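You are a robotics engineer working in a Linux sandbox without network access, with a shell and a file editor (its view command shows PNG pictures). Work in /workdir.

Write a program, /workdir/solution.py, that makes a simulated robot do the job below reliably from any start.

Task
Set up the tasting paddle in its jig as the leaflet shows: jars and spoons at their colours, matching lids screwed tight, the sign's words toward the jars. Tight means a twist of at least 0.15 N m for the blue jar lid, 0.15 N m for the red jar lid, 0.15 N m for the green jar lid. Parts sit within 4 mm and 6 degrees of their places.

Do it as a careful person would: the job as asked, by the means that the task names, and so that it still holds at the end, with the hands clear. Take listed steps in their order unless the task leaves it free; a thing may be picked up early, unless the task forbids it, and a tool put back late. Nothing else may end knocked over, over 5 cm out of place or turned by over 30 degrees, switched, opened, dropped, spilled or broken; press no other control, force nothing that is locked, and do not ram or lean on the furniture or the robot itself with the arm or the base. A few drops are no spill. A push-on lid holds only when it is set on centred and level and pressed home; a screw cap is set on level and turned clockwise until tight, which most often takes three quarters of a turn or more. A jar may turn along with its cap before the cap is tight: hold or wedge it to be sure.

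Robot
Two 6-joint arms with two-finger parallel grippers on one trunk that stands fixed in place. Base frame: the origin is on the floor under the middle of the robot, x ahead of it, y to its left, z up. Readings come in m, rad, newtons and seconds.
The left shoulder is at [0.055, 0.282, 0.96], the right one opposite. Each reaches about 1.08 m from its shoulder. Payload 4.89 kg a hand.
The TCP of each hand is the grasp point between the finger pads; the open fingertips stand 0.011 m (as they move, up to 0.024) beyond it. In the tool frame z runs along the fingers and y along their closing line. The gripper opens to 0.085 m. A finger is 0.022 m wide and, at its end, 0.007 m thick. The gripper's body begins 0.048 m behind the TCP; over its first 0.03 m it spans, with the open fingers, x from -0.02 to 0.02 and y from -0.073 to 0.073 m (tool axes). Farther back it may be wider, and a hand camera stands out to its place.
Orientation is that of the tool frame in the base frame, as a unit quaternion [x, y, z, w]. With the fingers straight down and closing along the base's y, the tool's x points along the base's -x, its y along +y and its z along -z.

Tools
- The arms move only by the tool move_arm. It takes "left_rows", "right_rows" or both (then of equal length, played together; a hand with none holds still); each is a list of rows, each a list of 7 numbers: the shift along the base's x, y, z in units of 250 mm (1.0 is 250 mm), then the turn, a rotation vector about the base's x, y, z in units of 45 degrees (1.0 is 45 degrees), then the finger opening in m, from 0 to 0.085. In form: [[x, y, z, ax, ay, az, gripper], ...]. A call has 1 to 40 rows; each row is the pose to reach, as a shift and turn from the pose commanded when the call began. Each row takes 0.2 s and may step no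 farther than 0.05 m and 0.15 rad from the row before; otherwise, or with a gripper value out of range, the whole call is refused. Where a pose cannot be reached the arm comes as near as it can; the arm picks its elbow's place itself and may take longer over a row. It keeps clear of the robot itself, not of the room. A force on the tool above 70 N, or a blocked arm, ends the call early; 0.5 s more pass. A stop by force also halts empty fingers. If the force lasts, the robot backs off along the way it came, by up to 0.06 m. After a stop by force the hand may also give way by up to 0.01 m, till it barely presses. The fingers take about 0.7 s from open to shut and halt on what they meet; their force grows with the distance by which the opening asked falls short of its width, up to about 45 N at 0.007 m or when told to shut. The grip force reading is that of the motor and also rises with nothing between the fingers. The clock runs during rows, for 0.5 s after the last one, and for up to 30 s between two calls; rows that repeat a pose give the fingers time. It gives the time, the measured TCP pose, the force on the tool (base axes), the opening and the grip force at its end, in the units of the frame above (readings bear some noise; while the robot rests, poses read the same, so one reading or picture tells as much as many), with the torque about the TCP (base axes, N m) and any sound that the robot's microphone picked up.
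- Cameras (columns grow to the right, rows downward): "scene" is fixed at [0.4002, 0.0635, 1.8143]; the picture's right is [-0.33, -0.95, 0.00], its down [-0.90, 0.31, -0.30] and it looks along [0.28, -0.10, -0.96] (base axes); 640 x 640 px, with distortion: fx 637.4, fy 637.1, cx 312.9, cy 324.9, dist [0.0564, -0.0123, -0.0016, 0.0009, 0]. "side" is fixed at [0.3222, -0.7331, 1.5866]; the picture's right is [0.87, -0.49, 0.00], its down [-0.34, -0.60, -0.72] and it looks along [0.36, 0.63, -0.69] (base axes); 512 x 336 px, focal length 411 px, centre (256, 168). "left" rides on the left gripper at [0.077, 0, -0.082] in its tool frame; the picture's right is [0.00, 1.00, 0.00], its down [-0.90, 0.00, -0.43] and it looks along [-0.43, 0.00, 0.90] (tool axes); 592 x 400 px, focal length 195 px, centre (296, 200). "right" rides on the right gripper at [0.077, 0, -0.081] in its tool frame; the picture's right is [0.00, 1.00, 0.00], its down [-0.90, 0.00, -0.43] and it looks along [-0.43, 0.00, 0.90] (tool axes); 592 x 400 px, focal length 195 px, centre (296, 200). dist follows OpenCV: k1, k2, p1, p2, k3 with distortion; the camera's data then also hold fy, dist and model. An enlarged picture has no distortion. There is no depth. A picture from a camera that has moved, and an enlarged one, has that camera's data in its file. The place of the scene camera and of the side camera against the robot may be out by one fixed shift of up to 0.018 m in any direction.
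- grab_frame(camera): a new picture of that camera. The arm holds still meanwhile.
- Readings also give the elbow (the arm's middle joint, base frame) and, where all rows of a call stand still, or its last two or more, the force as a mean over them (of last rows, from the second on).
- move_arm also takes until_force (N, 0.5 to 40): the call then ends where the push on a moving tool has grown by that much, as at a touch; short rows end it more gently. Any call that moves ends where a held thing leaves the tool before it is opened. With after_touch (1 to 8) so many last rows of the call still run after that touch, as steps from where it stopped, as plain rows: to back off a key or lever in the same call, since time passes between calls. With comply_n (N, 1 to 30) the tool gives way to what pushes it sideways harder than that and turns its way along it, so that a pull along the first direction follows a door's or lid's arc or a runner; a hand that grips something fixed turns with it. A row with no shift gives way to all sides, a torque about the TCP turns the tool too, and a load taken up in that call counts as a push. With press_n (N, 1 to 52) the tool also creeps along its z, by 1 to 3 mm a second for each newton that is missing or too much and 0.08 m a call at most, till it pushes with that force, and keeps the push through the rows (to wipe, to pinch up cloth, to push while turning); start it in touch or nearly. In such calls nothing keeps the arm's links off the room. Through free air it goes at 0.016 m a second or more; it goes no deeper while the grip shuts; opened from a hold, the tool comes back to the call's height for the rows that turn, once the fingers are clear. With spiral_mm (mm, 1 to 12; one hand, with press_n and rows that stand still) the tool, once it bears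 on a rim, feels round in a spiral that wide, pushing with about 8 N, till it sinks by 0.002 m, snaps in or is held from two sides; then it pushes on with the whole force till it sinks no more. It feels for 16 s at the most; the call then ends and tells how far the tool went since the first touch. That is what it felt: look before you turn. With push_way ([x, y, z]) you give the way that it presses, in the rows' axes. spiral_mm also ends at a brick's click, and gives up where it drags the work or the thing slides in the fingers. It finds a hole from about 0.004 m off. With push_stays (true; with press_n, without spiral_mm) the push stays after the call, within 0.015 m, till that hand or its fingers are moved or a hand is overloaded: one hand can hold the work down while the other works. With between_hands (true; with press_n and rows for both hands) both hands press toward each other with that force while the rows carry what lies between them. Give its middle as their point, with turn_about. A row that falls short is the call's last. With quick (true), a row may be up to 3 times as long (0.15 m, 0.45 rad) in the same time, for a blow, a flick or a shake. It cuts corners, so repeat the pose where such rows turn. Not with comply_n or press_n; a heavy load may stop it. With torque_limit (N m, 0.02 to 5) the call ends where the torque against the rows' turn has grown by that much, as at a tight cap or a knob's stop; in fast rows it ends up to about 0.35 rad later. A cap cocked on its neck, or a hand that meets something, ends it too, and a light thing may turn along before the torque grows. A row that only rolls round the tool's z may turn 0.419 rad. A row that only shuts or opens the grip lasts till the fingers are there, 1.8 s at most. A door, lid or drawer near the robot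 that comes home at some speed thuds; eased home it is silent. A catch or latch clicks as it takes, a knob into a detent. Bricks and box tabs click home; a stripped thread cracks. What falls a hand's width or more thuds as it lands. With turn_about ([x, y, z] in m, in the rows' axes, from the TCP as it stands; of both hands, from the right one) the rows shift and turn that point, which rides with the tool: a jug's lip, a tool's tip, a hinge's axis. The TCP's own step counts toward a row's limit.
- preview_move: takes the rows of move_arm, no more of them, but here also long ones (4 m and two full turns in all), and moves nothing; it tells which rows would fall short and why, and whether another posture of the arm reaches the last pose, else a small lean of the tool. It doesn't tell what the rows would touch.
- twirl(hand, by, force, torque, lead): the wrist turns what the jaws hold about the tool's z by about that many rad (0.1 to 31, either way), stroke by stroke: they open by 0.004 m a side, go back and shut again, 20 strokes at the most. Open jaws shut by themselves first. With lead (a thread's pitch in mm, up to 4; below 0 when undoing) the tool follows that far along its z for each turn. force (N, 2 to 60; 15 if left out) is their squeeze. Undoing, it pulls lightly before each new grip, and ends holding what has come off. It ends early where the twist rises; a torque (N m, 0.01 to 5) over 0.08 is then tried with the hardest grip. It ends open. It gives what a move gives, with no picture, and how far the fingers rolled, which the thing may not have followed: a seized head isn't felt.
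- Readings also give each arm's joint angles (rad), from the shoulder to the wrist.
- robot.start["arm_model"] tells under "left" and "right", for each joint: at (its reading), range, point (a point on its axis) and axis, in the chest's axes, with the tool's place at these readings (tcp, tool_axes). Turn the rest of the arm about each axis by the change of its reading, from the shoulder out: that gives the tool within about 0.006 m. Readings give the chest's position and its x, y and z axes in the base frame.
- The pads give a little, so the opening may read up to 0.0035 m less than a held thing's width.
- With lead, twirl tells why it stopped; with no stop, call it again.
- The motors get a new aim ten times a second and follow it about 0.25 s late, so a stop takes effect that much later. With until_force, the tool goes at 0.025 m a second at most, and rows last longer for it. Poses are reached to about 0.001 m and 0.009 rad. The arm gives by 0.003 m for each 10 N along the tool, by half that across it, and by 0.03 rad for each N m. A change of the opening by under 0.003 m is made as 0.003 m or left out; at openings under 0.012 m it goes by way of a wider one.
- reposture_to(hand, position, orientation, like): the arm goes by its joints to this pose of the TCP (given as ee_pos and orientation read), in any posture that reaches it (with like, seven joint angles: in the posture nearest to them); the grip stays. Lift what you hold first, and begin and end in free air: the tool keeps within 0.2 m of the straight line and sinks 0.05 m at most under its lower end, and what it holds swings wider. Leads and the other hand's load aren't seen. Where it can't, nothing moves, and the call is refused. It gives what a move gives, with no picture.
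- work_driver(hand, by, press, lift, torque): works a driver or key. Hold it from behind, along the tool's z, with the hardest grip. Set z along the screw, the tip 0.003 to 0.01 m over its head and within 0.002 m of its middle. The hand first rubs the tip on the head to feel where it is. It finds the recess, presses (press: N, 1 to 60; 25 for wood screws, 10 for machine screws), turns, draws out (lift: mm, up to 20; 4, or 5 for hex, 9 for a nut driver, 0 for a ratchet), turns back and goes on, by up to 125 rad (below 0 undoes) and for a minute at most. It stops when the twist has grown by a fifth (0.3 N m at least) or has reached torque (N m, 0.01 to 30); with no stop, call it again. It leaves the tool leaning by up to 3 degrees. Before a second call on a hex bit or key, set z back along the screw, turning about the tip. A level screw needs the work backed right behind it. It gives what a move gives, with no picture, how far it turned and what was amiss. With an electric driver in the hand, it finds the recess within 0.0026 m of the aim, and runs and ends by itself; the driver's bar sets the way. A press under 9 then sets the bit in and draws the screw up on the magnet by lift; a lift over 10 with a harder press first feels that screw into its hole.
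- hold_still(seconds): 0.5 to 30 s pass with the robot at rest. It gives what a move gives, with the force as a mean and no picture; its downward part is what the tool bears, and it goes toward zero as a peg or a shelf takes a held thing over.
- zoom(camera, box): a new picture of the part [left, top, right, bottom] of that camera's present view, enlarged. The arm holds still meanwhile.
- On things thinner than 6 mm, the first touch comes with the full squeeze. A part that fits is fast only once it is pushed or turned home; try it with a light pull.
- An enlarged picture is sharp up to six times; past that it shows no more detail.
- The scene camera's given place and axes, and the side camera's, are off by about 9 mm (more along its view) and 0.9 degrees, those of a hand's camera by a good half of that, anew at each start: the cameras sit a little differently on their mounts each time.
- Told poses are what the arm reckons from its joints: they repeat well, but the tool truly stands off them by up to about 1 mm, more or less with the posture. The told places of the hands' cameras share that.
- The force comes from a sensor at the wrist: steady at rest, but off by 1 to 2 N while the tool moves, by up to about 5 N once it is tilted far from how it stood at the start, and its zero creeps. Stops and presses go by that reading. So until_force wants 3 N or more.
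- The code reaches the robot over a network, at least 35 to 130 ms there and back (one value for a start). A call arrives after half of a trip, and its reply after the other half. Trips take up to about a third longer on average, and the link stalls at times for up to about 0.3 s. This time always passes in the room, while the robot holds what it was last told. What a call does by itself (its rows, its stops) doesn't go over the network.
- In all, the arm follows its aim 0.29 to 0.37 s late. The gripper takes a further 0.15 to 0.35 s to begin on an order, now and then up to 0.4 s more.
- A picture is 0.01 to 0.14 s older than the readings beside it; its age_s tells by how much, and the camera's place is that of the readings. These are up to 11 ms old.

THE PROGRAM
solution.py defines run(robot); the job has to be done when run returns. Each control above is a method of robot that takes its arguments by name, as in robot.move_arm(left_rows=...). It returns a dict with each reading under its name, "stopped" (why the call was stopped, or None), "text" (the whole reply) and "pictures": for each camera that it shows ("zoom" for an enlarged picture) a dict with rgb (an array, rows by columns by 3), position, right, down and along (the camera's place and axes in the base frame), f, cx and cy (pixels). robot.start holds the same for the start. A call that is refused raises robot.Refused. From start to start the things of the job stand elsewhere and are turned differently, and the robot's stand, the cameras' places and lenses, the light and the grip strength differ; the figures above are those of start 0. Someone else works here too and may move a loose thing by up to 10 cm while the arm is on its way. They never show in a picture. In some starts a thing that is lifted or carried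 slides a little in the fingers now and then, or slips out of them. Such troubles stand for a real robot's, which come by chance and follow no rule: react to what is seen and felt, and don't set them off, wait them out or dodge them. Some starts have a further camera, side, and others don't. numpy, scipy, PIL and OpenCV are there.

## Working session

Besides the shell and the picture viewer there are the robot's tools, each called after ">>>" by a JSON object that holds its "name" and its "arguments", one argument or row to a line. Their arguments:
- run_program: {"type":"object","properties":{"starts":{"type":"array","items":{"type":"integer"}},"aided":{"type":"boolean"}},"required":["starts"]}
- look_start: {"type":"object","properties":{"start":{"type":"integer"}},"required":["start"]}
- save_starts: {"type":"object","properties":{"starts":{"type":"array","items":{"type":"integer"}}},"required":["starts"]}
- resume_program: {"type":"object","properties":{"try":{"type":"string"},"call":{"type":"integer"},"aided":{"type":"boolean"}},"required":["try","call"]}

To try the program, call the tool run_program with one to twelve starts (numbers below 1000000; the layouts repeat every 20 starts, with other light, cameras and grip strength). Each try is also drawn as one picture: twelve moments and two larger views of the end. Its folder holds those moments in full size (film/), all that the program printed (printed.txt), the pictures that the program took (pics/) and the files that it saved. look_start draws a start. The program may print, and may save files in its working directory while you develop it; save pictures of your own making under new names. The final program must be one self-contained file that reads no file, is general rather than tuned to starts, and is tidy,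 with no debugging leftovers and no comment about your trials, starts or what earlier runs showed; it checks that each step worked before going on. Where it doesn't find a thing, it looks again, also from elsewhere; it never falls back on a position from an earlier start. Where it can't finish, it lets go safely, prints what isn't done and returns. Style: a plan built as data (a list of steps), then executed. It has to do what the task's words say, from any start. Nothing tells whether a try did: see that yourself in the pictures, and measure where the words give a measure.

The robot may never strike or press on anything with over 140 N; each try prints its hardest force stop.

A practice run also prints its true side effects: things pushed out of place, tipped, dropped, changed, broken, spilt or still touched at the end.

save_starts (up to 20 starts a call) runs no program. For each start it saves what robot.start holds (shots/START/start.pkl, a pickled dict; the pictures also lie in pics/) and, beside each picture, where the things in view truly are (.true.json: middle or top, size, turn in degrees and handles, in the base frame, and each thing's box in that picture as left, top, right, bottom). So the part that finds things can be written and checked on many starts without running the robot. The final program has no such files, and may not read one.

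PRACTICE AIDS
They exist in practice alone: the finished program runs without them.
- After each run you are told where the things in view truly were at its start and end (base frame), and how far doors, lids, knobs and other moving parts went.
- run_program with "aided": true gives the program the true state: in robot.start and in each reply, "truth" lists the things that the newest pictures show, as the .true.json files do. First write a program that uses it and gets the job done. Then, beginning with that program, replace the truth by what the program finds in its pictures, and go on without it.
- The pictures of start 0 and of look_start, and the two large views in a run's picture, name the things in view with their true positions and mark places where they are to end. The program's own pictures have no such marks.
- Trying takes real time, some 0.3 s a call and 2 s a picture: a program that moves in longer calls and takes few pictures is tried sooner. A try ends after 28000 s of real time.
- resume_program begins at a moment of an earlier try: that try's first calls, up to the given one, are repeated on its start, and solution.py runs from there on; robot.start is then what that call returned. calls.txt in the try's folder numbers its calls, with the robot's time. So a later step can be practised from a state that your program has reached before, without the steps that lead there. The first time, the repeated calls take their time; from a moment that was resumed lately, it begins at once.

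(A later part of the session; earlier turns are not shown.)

```bash
cd /workdir; cat src/a_geometry.py src/b_arm.py src/c_view.py
```

```text
from collections import namedtuple
from functools import lru_cache
from itertools import islice, permutations, product

import cv2
import numpy as np
from scipy.spatial import ConvexHull
from scipy.spatial.transform import Rotation

DEG = np.pi / 180
X, Y, Z = np.eye(3)


class Trouble(Exception):
    """A step did not work out; the message says how."""


class DeadEnd(Trouble):
    """A trouble that trying again at once won't mend."""


# ---------------------------------------------------------------- geometry
# A pose is a 4 x 4 matrix. Lengths are in m and angles in rad.

def pose(place=(0, 0, 0), axes=None):
    matrix = np.eye(4)
    matrix[:3, 3] = place
    if axes is not None:
        matrix[:3, :3] = axes
    return matrix


def shift(x=0.0, y=0.0, z=0.0):
    return pose((x, y, z))


def turn(vector):
    return pose(axes=cv2.Rodrigues(np.asarray(vector, float))[0])


def nudge(six):
    """The pose of a shift (first three numbers) and a rotation vector."""
    return pose(six[:3]) @ turn(six[3:])


def rotation_vector(axes):
    return Rotation.from_matrix(axes[:3, :3]).as_rotvec()


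def carry(matrix, points):
    return np.asarray(points, float) @ matrix[:3, :3].T + matrix[:3, 3]


def inverse(matrix):
    return pose(-matrix[:3, 3] @ matrix[:3, :3], matrix[:3, :3].T)


def length(vector):
    return float(np.linalg.norm(vector))


def unit(vector):
    return vector / max(length(vector), 1e-12)


def tilt_of(matrix):
    return float(np.arccos(np.clip(matrix[2, 2], -1, 1)))


def yaw_of(matrix):
    return float(np.arctan2(matrix[1, 0] - matrix[0, 1], matrix[0, 0] + matrix[1, 1]))


def ring(radius, height, angles):
    return np.stack([radius * np.cos(angles), radius * np.sin(angles), np.full(len(angles), height)], 1)


def pointing(yaw=0.0, lean=0.0):
    """The tool pointing down, turned by yaw and leant about its closing line away from its camera."""
    return turn(Z * yaw) @ turn(Y * (np.pi - lean))


def box(xs, ys, zs):
    return np.array(list(product(xs, ys, zs)), float)


def block(half_x, half_y, low, high):
    return box((-half_x, half_x), (-half_y, half_y), (low, high))


def drum(radius, low, high):
    return np.vstack([ring(radius / np.cos(15 * DEG), height, np.arange(12) * 30 * DEG) for height in (low, high)])


def skin(bodies, spacing):
    """Points spread over the faces of convex bodies."""
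    points = []
    for corners in bodies:
        for a, b, c in corners[ConvexHull(corners).simplices]:
            count = int(max(length(a - b), length(b - c), length(c - a)) / spacing) + 1
            i, j = np.triu_indices(count + 1)
            points.append(a + np.outer(i, b - a) / count + np.outer(count - j, c - a) / count)
    points = np.vstack(bodies + points)
    thinned = np.unique(np.round(points / spacing), axis=0, return_index=True)[1]
    return np.vstack(bodies + [points[thinned]])


class Solids:
    """Convex bodies, each given by its corners."""

    def __init__(self, bodies):
        faces = [np.unique(ConvexHull(corners).equations.round(6), axis=0) for corners in bodies]
        self.firsts = np.cumsum([0] + [len(each) for each in faces[:-1]])
        self.faces = np.vstack(faces).astype(np.float32)

    def heights(self, points):
        return self.faces[:, :3] @ np.asarray(points, np.float32).reshape(-1, 3).T + self.faces[:, 3:]

    def gap(self, points):
        """The least distance of the points from the bodies, on the safe side; below zero inside."""
        heights = self.heights(points)
        return float(min(each.max(0).min() for each in np.split(heights, self.firsts[1:])))

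    def hide(self, eye, points, margin=0.0):
        """Which points the bodies hide from the eye."""
        near, far = self.heights(points) - margin, self.heights(eye) - margin
        crossing = near / np.where(near == far, 1e-9, near - far)
        enter = np.maximum.reduceat(np.where(near > 0, np.where(far > 0, 2, crossing), 0), self.firsts)
        leave = np.minimum.reduceat(np.where(far > 0, crossing, 1), self.firsts)
        return (enter < leave).any(0)


# ---------------------------------------------------------------- the arms

WIDE_OPEN = 0.085
FREE_JOINTS = [0, 1, 3, 4, 5, 6]


def fingertip(opening):
    """How far the fingertips stand beyond the TCP."""
    return float(np.sqrt(0.057 ** 2 - (opening / 2 - 0.0062) ** 2) - 0.033)


def hand_pieces(opening):
    """The fingers, the gripper's body and its fittings as convex bodies in the tool's frame."""
    face, tip = opening / 2, fingertip(opening)
    elbow = 0.064 + 0.012 * opening / WIDE_OPEN
    pad = [(face, tip), (face + 0.007, tip), (face + 0.0135, tip - 0.006), (face + 0.0135, tip - 0.04), (face, tip - 0.04)]
    knuckle = [(face, tip - 0.04), (face + 0.031, tip - 0.044), (elbow, tip - 0.09), (elbow, -0.095), (0.004, -0.095)]
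    fingers = [np.array([(x, y * side, z) for x in (-half, half) for y, z in profile])
               for half, profile in ((0.011, pad), (0.0195, knuckle)) for side in (-1, 1)]
    return fingers + [block(0.02, 0.03, -0.095, -0.048), drum(0.041, -0.2, -0.08),
                      box((-0.062, -0.035), (-0.02, 0.02), (-0.073, -0.12)),
                      box((0.03, 0.1), (-0.018, 0.018), (-0.078, -0.125))]


@lru_cache(maxsize=None)
def hand_points(millimetres):
    pieces = hand_pieces(millimetres / 1000)
    return np.vstack([skin(pieces[:2], 0.005), skin(pieces[2:], 0.011)])


class Arm:
    """One arm: its kinematics, its camera, the pose last asked of it and its moves."""

    def __init__(self, robot, side):
        self.robot, self.side = robot, side
        self.sign = 1 if side == "left" else -1
        self.reading = robot.start
        self.model = {key: np.array(robot.start["arm_model"][side][key], float)
                      for key in ("at", "range", "point", "axis", "tcp", "tool_axes")}
        self.chest = pose(robot.start["chest position"], np.array(robot.start["chest axes"]).T)
        self.goal = self.measured
        self.grip = min(self.opening, WIDE_OPEN)
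        self.lens = View(robot.start["pictures"][side])
        self.mount = inverse(self.goal) @ self.lens.pose
        self.mount_error, self.white = np.eye(4), np.ones(3)
        self.rest = shift(0.45, 0.5 * self.sign, 1.05) @ pointing()
        self.load = None        # the part in the fingers, and its pose in the tool's frame
        self.origin = None      # where that part was lifted from

    def read(self, name):
        return np.array(self.reading[f"{self.side}_{name}"], float)

    @property
    def measured(self):
        return pose(self.read("ee_pos"), Rotation.from_quat(self.read("orientation")).as_matrix())

    @property
    def opening(self):
        return float(self.read("opening"))

    @property
    def joints(self):
        return self.read("joint angles")

    def forward(self, joints):
        """The tool's pose, and a point on and the direction of each joint's axis."""
        link, points, axes = self.chest, [], []
        for point, axis, angle in zip(self.model["point"], self.model["axis"], joints - self.model["at"]):
            points.append(carry(link, point))
            axes.append(link[:3, :3] @ axis)
            step = turn(axis * angle)
            step[:3, 3] = point - step[:3, :3] @ point
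            link = link @ step
        return link @ pose(self.model["tcp"], self.model["tool_axes"].T), np.array(points), np.array(axes)

    def solve(self, target, spare=0.35):
        """Joint angles for a tool pose, with some angle to spare before elbow or wrist are straight, or None."""
        joints = self.model["at"].copy()
        joints[6] = joints[0] + self.sign * yaw_of(target @ inverse(pointing()))
        for _ in range(14):
            tool, points, axes = self.forward(joints)
            miss = np.r_[target[:3, 3] - tool[:3, 3], rotation_vector(target @ inverse(tool))]
            if length(miss) < 5e-4:
                low, high = self.model["range"][FREE_JOINTS].T
                inside = np.all((joints[FREE_JOINTS] > low + 0.1) & (joints[FREE_JOINTS] < high - 0.1))
                return joints if inside and joints[3] > spare and np.sin(joints[5]) > spare else None
            jacobian = np.vstack([np.cross(axes, tool[:3, 3] - points).T, axes.T])[:, FREE_JOINTS]
            step = np.linalg.solve(jacobian.T @ jacobian + 1e-4 * np.eye(6), jacobian.T @ miss)
            joints[FREE_JOINTS] += step * min(1.0, 0.6 / np.abs(step).max())
            joints[3] = max(joints[3], 0.1)
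        return None

    def spine(self, joints):
        """Points along the middle of the links, from the elbow to the gripper."""
        tool, points, _ = self.forward(joints)
        corners = [*points[3:6], carry(tool, -0.242 * Z), carry(tool, -0.15 * Z)]
        return np.vstack([np.linspace(start, end, int(length(end - start) / 0.04) + 2)
                          for start, end in zip(corners, corners[1:])])

    def points(self, opening=None):
        """Points on the hand and on what it holds, in the tool's frame."""
        points = hand_points(round(1000 * (self.opening if opening is None else opening)))
        return points if self.load is None else np.vstack([points, carry(self.load[1], self.load[0].points)])

    def aim(self, target, yaw, slant, distance):
        """The tool pose in which the camera looks at a point, at a slant from above, with the fingers out of the way."""
        sight = self.mount[:3, :3] @ unit(np.array([0, -0.25, 1]))
        tool = pointing(yaw, slant - np.arctan2(-sight[0], sight[2]))
        return pose(target - tool[:3, :3] @ (self.mount[:3, 3] + sight * distance)) @ tool

    def look(self, target, radius):
        """An enlarged picture of what lies within a radius of a point."""
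        local = carry(inverse(self.goal @ self.mount @ self.mount_error), target)
        half = self.lens.size / 2 * np.clip(2 * radius * self.lens.focal[1] / local[2] / self.lens.size[1], 1 / 6, 1)
        middle = np.clip(self.lens.pixels(local), half, self.lens.size - half)
        reply = self.robot.zoom(camera=self.side, box=[int(round(k)) for k in (*(middle - half), *(middle + half))])
        view = View(reply["pictures"]["zoom"], self.mount_error, self.white)
        view.hands = [carry(self.goal, piece) for piece in hand_pieces(self.opening)[:5]]
        return view

    def rows(self, poses):
        """Poses as the rows of a call."""
        rows, last = [], np.zeros(3)
        for each in poses:
            spin = rotation_vector(each[:3, :3] @ self.goal[:3, :3].T)
            other = spin - 2 * np.pi * unit(spin)
            last = other if length(other - last) < length(spin - last) else spin
            rows.append([*((each[:3, 3] - self.goal[:3, 3]) / 0.25).tolist(), *(last / (45 * DEG)).tolist(), self.grip])
        return {f"{self.side}_rows": rows}

    def can_play(self, poses):
        """Whether the robot can follow the poses without falling short or meeting itself."""
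        some = [poses[k] for k in np.linspace(0, len(poses) - 1, min(len(poses), 40)).round().astype(int)]
        return "every row is in reach" in self.robot.preview_move(**self.rows(some))["text"]

    def play(self, poses, **options):
        """Follow the poses. Gives the reason of an early stop, or None."""
        for first in range(0, len(poses), 40):
            batch = poses[first:first + 40]
            self.reading = self.robot.move_arm(**self.rows(batch), **options)
            stopped, self.goal = self.reading["stopped"], batch[-1].copy()
            if "press_n" in options:
                self.goal[2, 3] = self.measured[2, 3]
            miss = inverse(self.goal) @ self.measured
            astray = length(miss[:3, 3]) > 0.015
            off = length(miss[:3, 3]) > 0.0015 or length(rotation_vector(miss)) > 0.8 * DEG
            if stopped or astray or off and "press_n" not in options:
                self.goal = self.measured
            if stopped or astray:
                return stopped or "the arm fell short"
        return None

    @staticmethod
    def line(start, end, step=0.035, angle_step=0.11):
        """Poses from start to end that begin and end gently and turn the way the wrist allows."""
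        down = inverse(pointing())
        yaws = [yaw_of(each @ down) for each in (start, end)]
        leans = [turn(-Z * yaw) @ pose(axes=each[:3, :3]) for yaw, each in zip(yaws, (start, end))]
        between = rotation_vector(leans[1] @ inverse(leans[0]))
        way = end[:3, 3] - start[:3, 3]
        span = max(length(way) / step, (abs(yaws[1] - yaws[0]) + length(between)) / angle_step)
        count = int(np.ceil(1.25 * span)) + 1
        speeds = np.minimum(1, np.minimum(np.arange(1, count + 1), np.arange(count, 0, -1)) / max(1, count / 5))
        return [pose(start[:3, 3] + way * t) @ turn(Z * (yaws[0] + (yaws[1] - yaws[0]) * t)) @ turn(between * t) @ leans[0]
                for t in np.cumsum(speeds) / speeds.sum()]

    def go(self, end, step=0.035, **options):
        poses = self.line(self.goal, end, step)
        return self.play(poses + poses[-1:], **options)

        if abs(opening - self.grip) > 1e-4:
            self.grip = float(opening)
            self.play([self.goal] * 2)

    def close_on(self, width):
        """Shut the fingers. Gives whether they hold something of that width."""
        self.set_grip(0.0)
        return abs(self.opening - width) < min(0.005, 0.6 * width)


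# ---------------------------------------------------------------- pictures

COLOUR_LEVELS = {"blue": 0.17, "red": 0.45, "green": 0.09}      # from here on a pixel shows the colour
RANGES = {"blue": (-0.2, 0.55), "red": (-0.1, 0.85), "green": (-0.35, 0.5), "amber": (-0.1, 0.8)}
EITHER_WAY = "shade"        # the map of edges that may be darker or lighter inside
REACHES = (0.004, 0.003, 0.002, 0.0014, 0.001)      # how far a fit looks for edges, round by round


class View:
    """A picture with its camera's pose and lens, and maps of how well each pixel shows a colour."""

    def __init__(self, picture, mount_error=None, white=(1.0, 1.0, 1.0)):
        self.rgb, self.white = picture["rgb"], np.float32(white)
        self.size = np.array(self.rgb.shape[1::-1])
        axes = np.stack([picture[name] for name in ("right", "down", "along")], 1)
        self.told = pose(picture["position"], Rotation.from_matrix(axes).as_matrix())
        self.pose = self.told if mount_error is None else self.told @ mount_error
        self.focal = np.array([picture["f"], picture.get("fy") or picture["f"]], float)
        self.centre = np.array([picture["cx"], picture["cy"]], float) - 0.5
        self.dist = picture.get("dist")
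        self.hands = []
        self.screen = None
        self.maps = {}

    @property
    def eye(self):
        return self.pose[:3, 3]

    def pixels(self, local):
        """Where points given in the camera's frame show."""
        flat = local[..., :2] / np.maximum(local[..., 2:], 1e-3)
        if self.dist is not None:
            k1, k2, p1, p2, k3 = self.dist
            x, y = np.moveaxis(np.clip(flat, -1.5, 1.5), -1, 0)
            r2 = x * x + y * y
            radial = 1 + r2 * (k1 + r2 * (k2 + r2 * k3))
            flat = np.stack([x * radial + 2 * p1 * x * y + p2 * (r2 + 2 * x * x),
                             y * radial + p1 * (r2 + 2 * y * y) + 2 * p2 * x * y], -1)
        return flat * self.focal + self.centre

    def project(self, points):
        return self.pixels(carry(inverse(self.pose), points))

    def on_level(self, pixels, height):
        """The points at a height that pixels look at."""
        wanted = np.asarray(pixels, float)
        local = np.concatenate([(wanted - self.centre) / self.focal, np.ones(wanted.shape[:-1] + (1,))], -1)
        for _ in range(4):
            local[..., :2] += (wanted - self.pixels(local)) / self.focal
        rays = local @ self.pose[:3, :3].T
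        return self.eye + rays * ((height - self.eye[2]) / np.minimum(rays[..., 2:], -1e-3))

    def frames(self, pixels):
        return np.all((pixels >= 1) & (pixels <= self.size - 2), -1)

    def sees(self, points):
        seen = self.frames(self.project(points))
        return seen if self.screen is None else seen & ~self.screen.hide(self.eye, points)

    def map(self, name):
        """Maps built from ratios of the colour channels, so that shadows leave them nearly alone."""
        if not self.maps:
            smooth = cv2.GaussianBlur(self.rgb.astype(np.float32) / self.white, (0, 0), 0.8)
            red, green, blue = cv2.split(np.log(smooth + 8))
            hues = {"blue": np.minimum(blue - red, 2 * (blue - green)),
                    "green": np.minimum(green - red, 2 * (green - blue)),
                    "red": red - green - np.maximum(green - blue, 0),
                    "amber": np.minimum(green - blue, 2 * (red - green))}
            self.maps = {hue: np.clip(values, *RANGES[hue]) for hue, values in hues.items()}
            self.maps["dark"] = self.maps[EITHER_WAY] = -(red + green + blue) / 3
        return self.maps[name]

    def sample(self, name, pixels):
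        return cv2.remap(self.map(name), pixels.astype(np.float32), None, cv2.INTER_LINEAR,
                         borderMode=cv2.BORDER_REPLICATE)

    def blobs(self, colour, height, known=None):
        """The middle pixel and the area (m2) of each patch of a colour that the known solids don't cover."""
        mask = cv2.GaussianBlur(self.map(colour), (0, 0), 1.0) > COLOUR_LEVELS[colour]
        if known is not None:
            for first in range(0, len(rows), 5000):
                r, c = rows[first:first + 5000], columns[first:first + 5000]
                mask[r, c] = ~known.hide(self.eye, self.on_level(np.stack([c, r], 1), height - 0.03), 0.004)
        scale = length(self.on_level(self.size / 2, height) - self.eye) / self.focal[0]
        kernel = np.ones((2 * int(0.002 / scale) + 3,) * 2, np.uint8)
        mask = cv2.morphologyEx(mask.astype(np.uint8), cv2.MORPH_CLOSE, kernel)
        _, _, sizes, middles = cv2.connectedComponentsWithStats(mask)
        depths = carry(inverse(self.pose), self.on_level(middles[1:], height))[:, 2]
        areas = sizes[1:, cv2.CC_STAT_AREA] * (depths / self.focal[0]) ** 2
        return [(middles[1 + k], areas[k]) for k in np.argsort(-areas) if areas[k] > 4e-5]


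class Outline:
    """Points along a thing's edges, with the edge's direction, the way out, and the map that drops there."""

    def __init__(self):
        self.channels = np.zeros(0, "U6")
        self.points = self.along = self.outward = np.zeros((0, 3))

    def add(self, channel, points, along, outward):
        self.channels = np.append(self.channels, [channel] * len(points))
        self.points = np.vstack([self.points, points])
        self.along = np.vstack([self.along, np.broadcast_to(along, points.shape)])
        self.outward = np.vstack([self.outward, np.broadcast_to(outward, points.shape)])

    def segment(self, channel, start, end, outward, spacing=0.003):
        start, end = np.array(start, float), np.array(end, float)
        count = max(2, round(length(end - start) / spacing))
        parts = (np.arange(count) + 1) / (count + 1)
        self.add(channel, start + np.outer(parts, end - start), unit(end - start), outward)

    def rectangle(self, channel, middle, half_a, half_b):
        for along, out in ((half_a, half_b), (half_a, -half_b), (half_b, half_a), (half_b, -half_a)):
            self.segment(channel, middle + out - along, middle + out + along, unit(out))

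    def arc(self, channel, radius, height, angles, outward):
        """outward: the radial and the axial part of the way out."""
        radial = ring(1, 0, angles)
        self.add(channel, ring(radius, height, angles), np.cross(Z, radial), outward[0] * radial + outward[1] * Z)

    def flanks(self, channel, radius, low, high, eye):
        """The two straight edges with which a cylinder shows to the eye."""
        facing, half = facing_side(radius, eye)
        for point in ring(radius, 0, np.array([facing - half, facing + half])):
            self.segment(channel, point + Z * low, point + Z * high, unit(point), 0.002)


def facing_side(radius, eye):
    """The middle and half the width, as angles, of a cylinder's side that faces the eye."""
    return np.arctan2(eye[1], eye[0]), np.arccos(radius / max(length(eye[:2]), radius))


def trace(view, outline, placed):
    """The outline's points in sight: their maps, places, pixels, ways out in the picture and m per pixel."""
    seen = view.sees(carry(view.pose @ placed, outline.points))
    local = carry(placed, outline.points[seen])
    spots = view.pixels(local)
    tangents, ways_out = (view.pixels(local + 1e-4 * way[seen] @ placed[:3, :3].T) - spots
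                          for way in (outline.along, outline.outward))
    normals = tangents[:, ::-1] * [1, -1] / np.maximum(np.linalg.norm(tangents, axis=1, keepdims=True), 1e-9)
    normals *= np.where(np.sum(normals * ways_out, 1) < 0, -1, 1)[:, None]
    return outline.channels[seen], outline.points[seen], spots, normals, np.maximum(local[:, 2], 0.02) / view.focal[0]


def contrast(view, model, where, shifts):
    """For each shift of a thing from a pose, how much more of its colour lies inside its outline than outside."""
    placed = inverse(view.pose) @ where
    channels, _, spots, normals, scales = trace(view, model.outline(inverse(placed)[:3, 3]), placed)
    moves = view.project(where[:3, 3] + shifts) - view.project(where[:3, 3])
    across = normals * 0.002 / scales[:, None]
    total = np.zeros(len(shifts))
    for channel in set(channels) - {EITHER_WAY}:
        inside, outside = (view.sample(channel, (spots + way)[channels == channel][:, None] + moves) for way in (-across, across))
        total += (inside - outside).sum(0) / RANGES[channel][1]
    return total / max(len(spots), 20)


def match_edges(view, outline, placed, reach):
    """For each outline point in sight, the edge found within reach (m) across it."""
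    channels, points, spots, normals, scales = trace(view, outline, placed)
    span = max(3.0, reach * view.focal[0] / max(placed[2, 3], 0.05))
    steps = np.arange(-int(span) - 2, int(span) + 3)
    lines = spots[:, None] + steps[:, None] * normals[:, None]
    profiles = np.zeros(lines.shape[:2])
    for channel in set(channels):
        profiles[channels == channel] = view.sample(channel, lines[channels == channel])
    drops = (profiles[:, :-4] + profiles[:, 1:-3] - profiles[:, 3:-1] - profiles[:, 4:]) / 2
    drops = np.where((channels == EITHER_WAY)[:, None], np.abs(drops), drops)
    steps = steps[2:-2]
    merit = np.minimum(drops, 0.3 + 0.3 * drops) * np.exp(-(steps / span) ** 2)
    best = np.clip(np.argmax(merit, 1), 1, len(steps) - 2)
    before, peak, after = (drops[np.arange(len(best)), best + k] for k in (-1, 0, 1))
    offsets = steps[best] + np.clip((after - before) / np.maximum(2 * (2 * peak - before - after), 1e-6), -1, 1)
    return {"points": points, "targets": spots + offsets[:, None] * normals, "normals": normals,
            "scales": scales, "weights": np.clip((peak - 0.04) / 0.12, 0, 1)}


def fit_edges(views, outline_for, placing, spreads, reaches):
    """Fit a model's edges to pictures, in each of which all edges may also lie a little too far out or in.

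    placing(numbers) gives the model's pose in each view's camera frame, and spreads how far each number may
    be from zero. Gives the numbers, and for each view the share of the points in sight that met an edge.
    """
    count = len(spreads)
    spreads = np.r_[spreads, [0.15 / view.focal[0] for view in views]]
    numbers = np.zeros(len(spreads))

    def misses(trial):
        return [np.sum((view.pixels(carry(placed, m["points"])) - m["targets"]) * m["normals"], 1) * m["scales"] + swell
                for view, placed, m, swell in zip(views, placing(trial[:count]), matches, trial[count:])]

    for reach in reaches:
        matches = [match_edges(view, outline_for(inverse(placed)[:3, 3]), placed, reach)
                   for view, placed in zip(views, placing(numbers[:count]))]
        trust = np.concatenate([m["weights"] for m in matches])
        now = np.concatenate(misses(numbers))
        slopes = np.stack([np.concatenate(misses(numbers + 1e-6 * e)) - now for e in np.eye(len(numbers))], 1) / 1e-6
        for limit in (1.2 * reach, 0.9 * reach, 0.7 * reach, 0.5 * reach):
            weights = trust * np.clip(1 - (now / limit) ** 2, 0, 1) ** 2 / (0.7 * reach) ** 2
            step = -np.linalg.solve(slopes.T @ (slopes * weights[:, None]) + np.diag(spreads ** -2),
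                                    slopes.T @ (weights * now) + numbers / spreads ** 2)
            numbers, now = numbers + step, now + slopes @ step
    met = [(np.abs(miss) < np.maximum(0.0006, m["scales"])) & (m["weights"] > 0.25) for miss, m in zip(misses(numbers), matches)]
    return numbers[:count], [each.sum() / max(len(each), 20) for each in met]
```

```bash
cd /workdir; cat src/d_things.py src/e_bench.py
```

```text
# ---------------------------------------------------------------- the things

PADDLE_LEVEL = 0.774                            # about the height of the paddle's top
TABLE, BOARD, SEAT = -0.034, -0.026, -0.016     # the table, the board and the seats' floors, from that top
JAR_TOP = 0.036                                 # of a seated jar, with or without its lid
ROW_PITCH, LABEL_X = 0.078, -0.0513
PITCH = 0.004                                   # of the lids' thread, which is one turn long
ALL_ROUND = np.arange(-180, 180, 15) * DEG
UPSIDE_DOWN = turn(Y * np.pi)


class Paddle:
    """The paddle. Its frame sits in the middle of its top, with the labels toward -x."""

    def __init__(self, where, colours):
        self.pose = where
        self.rows = dict(zip(colours, (ROW_PITCH, 0.0, -ROW_PITCH)))

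    @classmethod
    def find(cls, view):
        """Look for three labels of different colours in a row."""
        spots = {colour: [view.on_level(middle, PADDLE_LEVEL) for middle, area in view.blobs(colour, PADDLE_LEVEL)
                          if 2e-4 < area < 1.6e-3] for colour in COLOUR_LEVELS}
        best, found = 0.02, None
        for colours in permutations(COLOUR_LEVELS):
            for left, middle, right in product(*(spots[colour] for colour in colours)):
                way = unit(left - right)
                misfit = length(left - middle - ROW_PITCH * way) + length(middle - right - ROW_PITCH * way)
                if misfit < best and way[1] > 0:
                    where = pose((left + middle + right) / 3, np.stack([np.cross(way, Z), way, Z], 1)) @ shift(-LABEL_X)
                    best, found = misfit, cls(where, colours)
        return found

    def at(self, x, y, z):
        return carry(self.pose, (x, y, z))

    def white(self, view):
        """The colour cast with which a view shows the white board in front of the paddle."""
        spots = view.project(carry(self.pose, box(np.linspace(-0.15, -0.09, 5), np.linspace(-0.15, 0.15, 15), (BOARD,))))
        columns, rows = spots[view.frames(spots)].astype(int).T
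        shades = view.rgb[rows, columns] + 1.0
        return shades / shades.mean(1, keepdims=True)

    def outline(self, eye):
        edges = Outline()
        for colour, y in self.rows.items():
            edges.rectangle(colour, np.array([LABEL_X, y, 0]), X * 0.0075, Y * 0.031)
            edges.rectangle(colour, np.array([0.0105, y - 0.034, 0]), X * 0.0025, Y * 0.007)
            edges.rectangle("dark", np.array([0.018, y - 0.034, 0]), X * 0.003, Y * 0.0065)
        edges.rectangle("dark", np.array([0.048, 0, 0]), X * 0.003, Y * 0.0455)
        for out, half, run in ((X, 0.065, Y * 0.115), (-X, 0.065, Y * 0.115), (Y, 0.135, X * 0.045), (-Y, 0.135, X * 0.045)):
            if eye @ out < half:
                edges.segment("dark", out * half - run, out * half + run, out, 0.006)
        return edges

    def patches(self, colour):
        """The label and the tag of a colour."""
        y = self.rows[colour]
        return [carry(self.pose @ shift(LABEL_X, y), block(0.0075, 0.031, -0.001, 0)),
                carry(self.pose @ shift(0.0105, y - 0.034), block(0.0025, 0.007, -0.001, 0))]

    def bodies(self):
        """The paddle and its jig."""
        return [carry(self.pose, each) for each in (block(0.065, 0.135, TABLE, 0), block(0.075, 0.145, TABLE, -0.01))]

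    def ground(self, point):
        """The height of the paddle, the board or the table under a point."""
        x, y, _ = carry(inverse(self.pose), point)
        on_paddle, on_board = abs(x) < 0.065 and abs(y) < 0.135, -0.195 < x < 0.125 and abs(y) < 0.37
        return self.pose[2, 3] + (0 if on_paddle else BOARD if on_board else TABLE)

    def surroundings(self):
        """The board, the table, and the space in which the leaflet stands."""
        leaflet = np.vstack([box((0.135, 0.5), (-0.35, 0.35), (TABLE,)), box((0.21, 0.5), (-0.35, 0.35), (0.25,))])
        return [carry(self.pose, each) for each in (box((-0.185, 0.115), (-0.36, 0.36), (TABLE, BOARD)),
                                                    box((-0.26, 0.6), (-1, 1), (-0.1, TABLE)), leaflet)]


def tipped(height, tilt, every):
    """Ways of resting, tilted toward all sides, with the middle at a height above the board."""
    return [turn(Z * yaw) @ shift(z=height) @ turn(Y * tilt) for yaw in ALL_ROUND[::every]]


def sideways(height):
    """Lying with the top toward the right, and toward the left."""
    return tipped(height, 90 * DEG, 6)[1::2]


class Part:
    """A loose part. Its frame sits in its middle, with z upward once it is in place."""

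    good_fit = 0.58     # the share of its outline that must show
    turns = [0.0]       # about its z, that leave it the same
    stances = []        # in which it can be left on the board
    holder = None       # in which it stands at first
    sink = -SEAT        # how deep it goes into its seat

    def __init__(self, colour):
        self.colour = colour
        self.name = f"{colour} {type(self).__name__.lower()}"
        self.pose = self.last_seen = None
        self.seated = False
        self.taken = []     # the arms and grasps with which it has been taken so far
        self.points = skin(self.pieces, 0.006)

    def home(self, paddle):
        """Where the part is to end."""
        return self.seat(paddle)

    def stands_in_slot(self, where):
        return self.holder is not None and tilt_of(where) < 10 * DEG

    def lose(self):
        """Note that the part is no longer where it was last seen."""
        self.last_seen, self.pose = self.pose[:3, 3], None

    def bodies(self, where=None):
        return [carry(self.pose if where is None else where, piece) for piece in self.pieces]


def grasp(yaw, lean, width, lowest):
    """The tool's pose over an origin, with the fingers reaching down to a given height."""
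    pivot = lowest + 0.008 * np.cos(lean) + 0.011 * abs(np.sin(lean))
    return shift(z=pivot) @ pointing(yaw, lean) @ shift(z=0.008 - fingertip(width))


class RoundPart(Part):
    turns = ALL_ROUND
    headroom = 0.05     # how much higher the hand must be able to reach with it

    def grasps(self):
        """Tool poses in the part's frame, each with its width and cost: from the top, then from the bottom."""
        for lean in self.leans:
            yield grasp(0, lean * DEG, self.width, self.lowest), self.width, abs(lean) / 15
        for lean in (45, -45):
            yield UPSIDE_DOWN @ grasp(0, lean * DEG, self.width, self.lowest), self.width, 6

    def seat(self, paddle):
        return paddle.pose @ shift(-0.0162, paddle.rows[self.colour], self.seat_height)

    @staticmethod
    def leeway(guess):
        """The spreads and the reaches for a fit that begins at a guess."""
        return [0.005] * 3 + [0.15] * 3, REACHES

    @staticmethod
    def tidy(where):
        """The same place and axis with y level; what stands nearly flat stands flat."""
        if np.sin(tilt_of(where)) < np.sin(7 * DEG):
            return pose(where[:3, 3]) @ (np.eye(4) if where[2, 2] > 0 else UPSIDE_DOWN)
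        axis = where[:3, 2]
        level = unit(np.cross(Z, axis))
        return pose(where[:3, 3], np.stack([np.cross(level, axis), level, axis], 1))


class Jar(RoundPart):
    pieces = [drum(0.022, -0.025, 0.025)]
    width, half_height, seat_height, good_fit = 0.044, 0.025, SEAT + 0.025, 0.55
    stances = [shift(z=0.025)] + sideways(0.022)
    rests = [shift(z=0.025), shift(z=0.017)] + tipped(0.022, 17 * DEG, 3) + tipped(0.018, 90 * DEG, 1)
    lowest, leans = -0.003, (0, 10, -10, 20, -20, 30, -30, 45, -45, 55, -55, 90, -90)
    band = (-0.0074, 0.0092)
    top, bottom = (0.0173, 0.0232), (0.02, -0.0228)     # radius and height of the ends of its filling

    def outline(self, eye):
        edges = Outline()
        facing, half = facing_side(0.022, eye)
        front = facing + np.linspace(-0.85, 0.85, 21) * half
        edges.arc(self.colour, 0.022, self.band[0], front, (0, -1))
        edges.arc(self.colour, 0.022, self.band[1], front, (0, 1))
        edges.flanks(self.colour, 0.022, *self.band, eye)
        if abs(eye[2]) > 0.04:
            end, out = self.top if eye[2] > 0 else self.bottom, (1, np.sign(eye[2]))
            edges.arc("amber", *end, facing + np.pi + np.linspace(-1.3, 1.3, 13), out)
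            edges.arc(EITHER_WAY, *end, facing + np.linspace(-1.9, 1.9, 21), out)
        if abs(eye[2]) < 0.7 * length(eye[:2]):
            edges.flanks("amber", self.top[0], 0.016, 0.023, eye)
            edges.flanks("amber", self.bottom[0], -0.02, -0.01, eye)
        return edges


class Lid(RoundPart):
    pieces = [drum(0.023, -0.007, 0.007)]
    width, half_height, seat_height, sink = 0.046, 0.007, SEAT + 0.051, 0.0
    stances = [shift(z=0.007)] + sideways(0.023)
    rests = [shift(z=0.007), shift(z=-0.001)] + tipped(0.005, 18 * DEG, 3) + tipped(0.023, 90 * DEG, 2)
    lowest, leans = -0.004, (0, 10, -10, 20, -20, 30, -30, 45, -45)
    # The radius and the height of its round edges; the last one is inside.
    top, shoulder, rim, floor = (0.0215, 0.007), (0.023, 0.0055), (0.023, -0.007), (0.0202, 0.0048)

    def home(self, paddle):
        return self.seat(paddle) @ shift(z=-PITCH)

    def outline(self, eye):
        edges = Outline()
        facing, half = facing_side(0.023, eye)
        back, steep, up = facing + np.pi, length(eye[:2]) < abs(eye[2]), np.sign(eye[2])
        near, far = (self.shoulder, self.rim) if up > 0 else (self.rim, self.shoulder)
        edges.arc(self.colour, *(self.top if up > 0 and not steep else near),
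                  back + np.linspace(-0.7, 0.7, 23) * (np.pi - half), (1, up))
        edges.arc(self.colour, *near, back + np.array([-0.95, -0.87, 0.87, 0.95]) * (np.pi - half), (1, up))
        if half > 0.5:
            edges.arc(self.colour, *far, facing + np.linspace(-0.9, 0.9, 25) * half, (1, -up))
            edges.flanks(self.colour, 0.023, -0.007, 0.005, eye)
        if abs(eye[2]) > 0.04:
            edges.arc(EITHER_WAY, *near, facing + np.linspace(-1.0, 1.0, 13), (1, up))
        if eye[2] < -0.04:
            edges.arc(EITHER_WAY, *self.floor, back + np.linspace(-0.9, 0.9, 27), (1, 0))
        return edges


class FlatPart(Part):
    headroom = 0.12

    def grasps(self):
        """Tool poses in the part's frame, each with its width and cost: by the faces, from the top."""
        for lean, yaw in product((0, 10, -10, 20, -20, 30, -30, 40, -40, 50, -50), (90, -90)):
            yield grasp(yaw * DEG, lean * DEG, self.width, self.lowest), self.width, abs(lean) / 15

    def leeway(self, guess):
        """Little for one that stands in a slot, much for one that has fallen."""
        if self.stands_in_slot(guess):
            return [0.005] * 3 + [0.04, 0.04, 0.15], REACHES
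        return [0.02] * 3 + [0.4] * 3, (0.014, 0.011, 0.008, 0.006) + REACHES

    @staticmethod
    def tidy(where):
        return where


class Spoon(FlatPart):
    bowl = [(0.0036, 0.0495), (0.0091, 0.042), (0.012, 0.031), (0.0092, 0.021)]
    pieces = [block(0.0025, 0.006, -0.0495, 0.02),
              np.array([(x, y * side, z) for y, z in bowl for side in (-1, 1) for x in (-0.0025, 0.0025)])]
    holder = block(0.016, 0.031, -0.0495, -0.0315)
    width, half_height, lowest = 0.006, 0.0495, 0.017
    stances = sideways(0.003) + [stance @ turn(Z * 90 * DEG) for stance in sideways(0.012)]
    rests = [shift(z=0.0495)] + [rest @ turn(Z * roll * DEG) for rest in tipped(0.006, 90 * DEG, 1) for roll in (0, 90)]

    def grasps(self):
        """From the top if it stands. Flat or on edge: at a slant by the neck, or by the handle to lay it elsewhere."""
        yield from super().grasps()
        for roll, width, neck in ((0, 0.012, 0.0175), (-90, 0.005, 0.028)):
            lying = turn(Z * roll * DEG) @ turn(-Y * 90 * DEG)
            for lean in (-58, -45):
                yield shift(z=neck) @ lying @ grasp(0, lean * DEG, width, 0.001), width, 4
            for lean, yaw in product((0, 25, -25), (0, 180)):
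                yield shift(z=-0.012) @ lying @ grasp(yaw * DEG, lean * DEG, width, 0.001), width, 4 + abs(lean) / 15

    @staticmethod
    def tidy(where):
        """Of the two alike poses of a fallen spoon, the one with its -x or its y up."""
        return where @ turn(Z * np.pi) if tilt_of(where) > 10 * DEG and where[2, 0] > where[2, 1] else where

    def seat(self, paddle):
        return paddle.pose @ shift(0.018, paddle.rows[self.colour] - 0.034, SEAT + self.half_height)

    def outline(self, eye):
        edges = Outline()
        for sx, sy in product((-1, 1), repeat=2):
            if (sx * eye[0] > 0.0025) != (sy * eye[1] > 0.006):
                corner = np.array([0.0025 * sx, 0.006 * sy, 0])
                edges.segment(self.colour, corner - Z * 0.0495, corner + Z * 0.016, (sx, sy, 0))
        for out, half, run in ((X, 0.0025, Y * 0.006), (-X, 0.0025, Y * 0.006), (Y, 0.006, X * 0.0025), (-Y, 0.006, X * 0.0025)):
            if (eye @ out > half) != (eye[2] < -0.0495):
                middle = out * half - Z * 0.0495
                edges.segment(self.colour, middle - run, middle + run, out - Z, 0.002)
        if abs(eye[0]) > 0.4 * length(eye):
            rim = np.array([(0, -y, z) for y, z in self.bowl[::-1]] + [(0, y, z) for y, z in self.bowl])
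            for start, end in zip(rim, rim[1:]):
                edges.segment(self.colour, start, end, np.cross(X, end - start), 0.002)
        return edges


class Sign(FlatPart):
    """Its print is on the side toward -x."""

    pieces = [block(0.0025, 0.045, -0.0525, 0.0525)]
    holder = block(0.016, 0.066, -0.0525, -0.0345)
    width, half_height, lowest = 0.005, 0.0525, 0.022
    rests = tipped(0.0525, 0, 1) + tipped(0.002, 90 * DEG, 1)

    def __init__(self):
        super().__init__("red")
        self.name = "sign"

    def seat(self, paddle):
        return paddle.pose @ shift(0.048, 0, SEAT + self.half_height)

    def outline(self, eye):
        edges = Outline()
        if -eye[0] > 0.15 * length(eye):
            edges.rectangle("red", np.array([-0.0026, 0, 0.0167]), Y * 0.042, Z * 0.0326)
        return edges


# ---------------------------------------------------------------- what stands where

GOOD_FIT = 0.6


def fit_pose(model, views, guess, spreads, reaches, frame=None):
    """A thing's pose near a guess, and how well it fits in each view. The spreads are along the frame's axes."""
    frame = pose(guess[:3, 3]) if frame is None else frame
    befores, after = [inverse(view.pose) @ frame for view in views], inverse(frame) @ guess

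    def placing(numbers):
        moved = nudge(numbers) @ after
        return [before @ moved for before in befores]

    numbers, shares = fit_edges(views, model.outline, placing, spreads, reaches)
    return frame @ nudge(numbers) @ after, shares


class Bench:
    """The paddle, the loose parts and what the pictures tell of them."""

    def __init__(self, paddle):
        self.paddle = paddle
        self.parts = {part.name: part for part in
                      [kind(colour) for kind in (Lid, Spoon) for colour in COLOUR_LEVELS] + [Sign()] +
                      [Jar(colour) for colour in COLOUR_LEVELS]}
        self.holders = {}

    def bodies(self, *left_out):
        """Whatever stands on the board or the table."""
        bodies = list(self.holders.values()) + ([] if self.paddle in left_out else self.paddle.bodies())
        for part in self.parts.values():
            if part.pose is not None and part not in left_out:
                bodies += part.bodies()
        return bodies

    def obstacles(self, *left_out):
        return Solids(self.paddle.surroundings() + self.bodies(*left_out))

    def screen(self, views, *left_out):
        """Tell the views what may hide a thing in them."""
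        for view in views:
            view.screen = Solids(view.hands + self.bodies(*left_out))

    def in_work_area(self, point):
        x, y, z = carry(inverse(self.paddle.pose), point)
        return -0.32 < x < 0.17 and abs(y) < 0.6 and TABLE - 0.01 < z < 0.1

    def in_seat(self, part):
        """Whether a part stands where only its seat can be holding it."""
        off = (part.pose - part.seat(self.paddle))[:3, 3]
        return length(off[:2]) < 0.006 and abs(off[2]) < 0.008 and tilt_of(part.pose) < 10 * DEG

    def shown(self, part, view, where):
        """The share of a part's outline that the view would show."""
        points = part.outline(carry(inverse(where), view.eye)).points
        return view.sees(carry(where, points)).mean() if len(points) else 0.0

    def settle(self, part, where):
        """Note where a part is, and the holder in which it must be standing."""
        part.pose = part.tidy(where)
        standing = self.paddle.ground(where[:3, 3]) + part.half_height
        if abs(part.pose[2, 2]) == 1 and abs(where[2, 3] - standing) < 0.006:
            part.pose[2, 3] = standing
        away = length((where[:3, 3] - part.seat(self.paddle)[:3, 3])[:2]) > 0.1
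        if part.stands_in_slot(where) and away:
            self.holders[part.name] = carry(pose(where[:3, 3]) @ turn(Z * yaw_of(where)), part.holder)

    def fit_resting(self, part, views, guesses):
        """The best fit near any of the guesses, and its quality."""
        shifts = box(np.arange(-7, 8) * 0.002, np.arange(-7, 8) * 0.002, (0,))
        ranked = []
        for guess in guesses:
            scores = sum(contrast(view, part, guess, shifts) for view in views)
            ranked.append((scores.max(), pose(shifts[scores.argmax()]) @ guess))
        ranked.sort(key=lambda entry: -entry[0])
        if part.stands_in_slot(ranked[0][1]):
            for view in views:
                view.screen = Solids(view.hands + self.bodies(part) + [carry(ranked[0][1], part.holder)])
        best, quality = None, -1.0
        for rank, (_, guess) in enumerate(ranked[:12]):
            if rank >= 4 and not 0.4 < quality < 0.8:
                break
            where, shares = fit_pose(part, views, guess, *part.leeway(guess))
            if np.mean(shares) > quality:
                best, quality = where, float(np.mean(shares))
        if isinstance(part, RoundPart) and quality > 0.4:
            where, shares = fit_pose(part, views, best @ UPSIDE_DOWN, *part.leeway(best))
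            return max((best, quality), (where, float(np.mean(shares))), key=lambda fit: self.evidence(part, views, *fit))
        return best, quality

    @staticmethod
    def evidence(part, views, where, quality):
        """By how many points the edges met outnumber those missed, with a bonus for facing as expected."""
        count = np.mean([len(part.outline(carry(inverse(where), view.eye)).points) for view in views])
        return count * (2 * quality - 1) + 4 * where[:3, 2] @ (Z if part.pose is None else part.pose[:3, 2])

    def guesses(self, part, view, pixel):
        """The ways in which a part could be resting to show as a patch around a pixel."""
        seat = part.seat(self.paddle)
        if length(view.on_level(pixel, seat[2, 3]) - seat[:3, 3]) < 0.04:
            yield seat
        on_paddle = self.paddle.ground(view.on_level(pixel, self.paddle.pose[2, 3] + 0.02)) == self.paddle.pose[2, 3]
        for rest, level in product(part.rests, (BOARD, 0, JAR_TOP) if on_paddle else (BOARD,)):
            where = self.paddle.pose @ shift(z=level) @ rest
            where[:3, 3] = view.on_level(pixel, where[2, 3])
            edges = part.outline(carry(inverse(where), view.eye))
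            if len(edges.points):
                middle = carry(where, edges.points[edges.channels == part.colour].mean(0))
                where[:3, 3] += view.on_level(pixel, middle[2]) - middle
                if self.in_work_area(where[:3, 3]):
                    yield where

    def refit(self, part, views):
        """Fit a part where it was last seen. Gives whether it is still there."""
        self.screen(views, part)
        rests = [] if part.stands_in_slot(part.pose) else part.rests[1:]
        guesses = [part.pose] + [pose(part.pose[:3, 3], rest[:3, :3]) for rest in rests]
        where, quality = self.fit_resting(part, views, guesses)
        if quality > part.good_fit:
            self.settle(part, where)
        return quality > part.good_fit

    def observe(self, views):
        """Check the loose parts that the views should show, and find out what other coloured patches are."""
        unsure = []
        for part in self.parts.values():
            if part.seated:
                continue
            self.screen(views, part)
            if part.pose is not None and min(self.shown(part, view, part.pose) for view in views) > 0.6:
                if self.refit(part, views):
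                    continue
                part.lose()
            unsure.append(part)
        for colour, view in product(COLOUR_LEVELS, views):
            while self.identify([part for part in unsure if part.colour == colour], view, views, unsure):
                pass

    def identify(self, candidates, view, views, unsure):
        """Find one of the candidates, all of one colour, among the patches that nothing known explains."""
        if not candidates:
            return False
        colour = candidates[0].colour
        known = self.paddle.patches(colour) + [body for part in self.parts.values() for body in
                                               (part.bodies() if part.colour == colour and part.pose is not None else [])]
        for pixel, _ in view.blobs(colour, self.paddle.pose[2, 3], Solids(known))[:6]:
            fits = []
            for part in candidates:
                self.screen(views, part)
                guesses = list(self.guesses(part, view, pixel))
                if guesses:
                    where, quality = self.fit_resting(part, views, guesses)
                    if quality > part.good_fit and min(self.shown(part, each, where) for each in views) > 0.4:
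                        fits.append((quality, part, where))
            if fits:
                _, part, where = max(fits, key=lambda fit: fit[0])
                self.settle(part, where)
                unsure.remove(part)
                return True
        return False

    def follow(self, views):
        """Keep up with the paddle if it has been pushed a little, and anchor the views on it."""
        self.screen(views, self.paddle)
        where, shares = fit_pose(self.paddle, views, self.paddle.pose, (0.006, 0.006, 1e-4, 1e-4, 1e-4, 0.01),
                                 (0.012, 0.009, 0.006) + REACHES[:3])
        if np.mean(shares) > GOOD_FIT and length((where - self.paddle.pose)[:3, 3]) > 0.003:
            moved, self.paddle.pose = where @ inverse(self.paddle.pose), where
            for part in self.parts.values():
                if part.seated:
                    part.pose = moved @ part.pose
        for view in views:
            self.anchor(view)

    def is_home(self, part, views):
        """Whether anchored views show a part where it is to end."""
        part.pose = part.home(self.paddle)
        self.screen(views, part)
        where, shares = fit_pose(part, views, part.pose, [0.003] * 3 + [0.05] * 3, REACHES)
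        off = (where - part.pose)[:3, 3]
        down = off[2] < (PITCH / 2 if isinstance(part, Lid) else 0.003)
        return np.mean(shares) > 0.5 and down and length(off) < 0.004 and tilt_of(where) < 5 * DEG

    def anchor(self, view, in_the_way=()):
        """Put a view's pose right by the paddle, so that a part can be measured against its seat."""
        view.screen = Solids([*view.hands, *in_the_way, *self.bodies(self.paddle)])
        fits = [fit_pose(self.paddle, [view], self.paddle.pose, [spread] * 3 + [0.002] * 3, wider + REACHES)
                for spread, wider in ((0.0015, ()), (0.003, (0.009, 0.006)))]
        where, (share,) = max(fits, key=lambda fit: fit[1])
        if share > 0.4:
            view.pose = self.paddle.pose @ inverse(where) @ view.pose
        return share > 0.4
```

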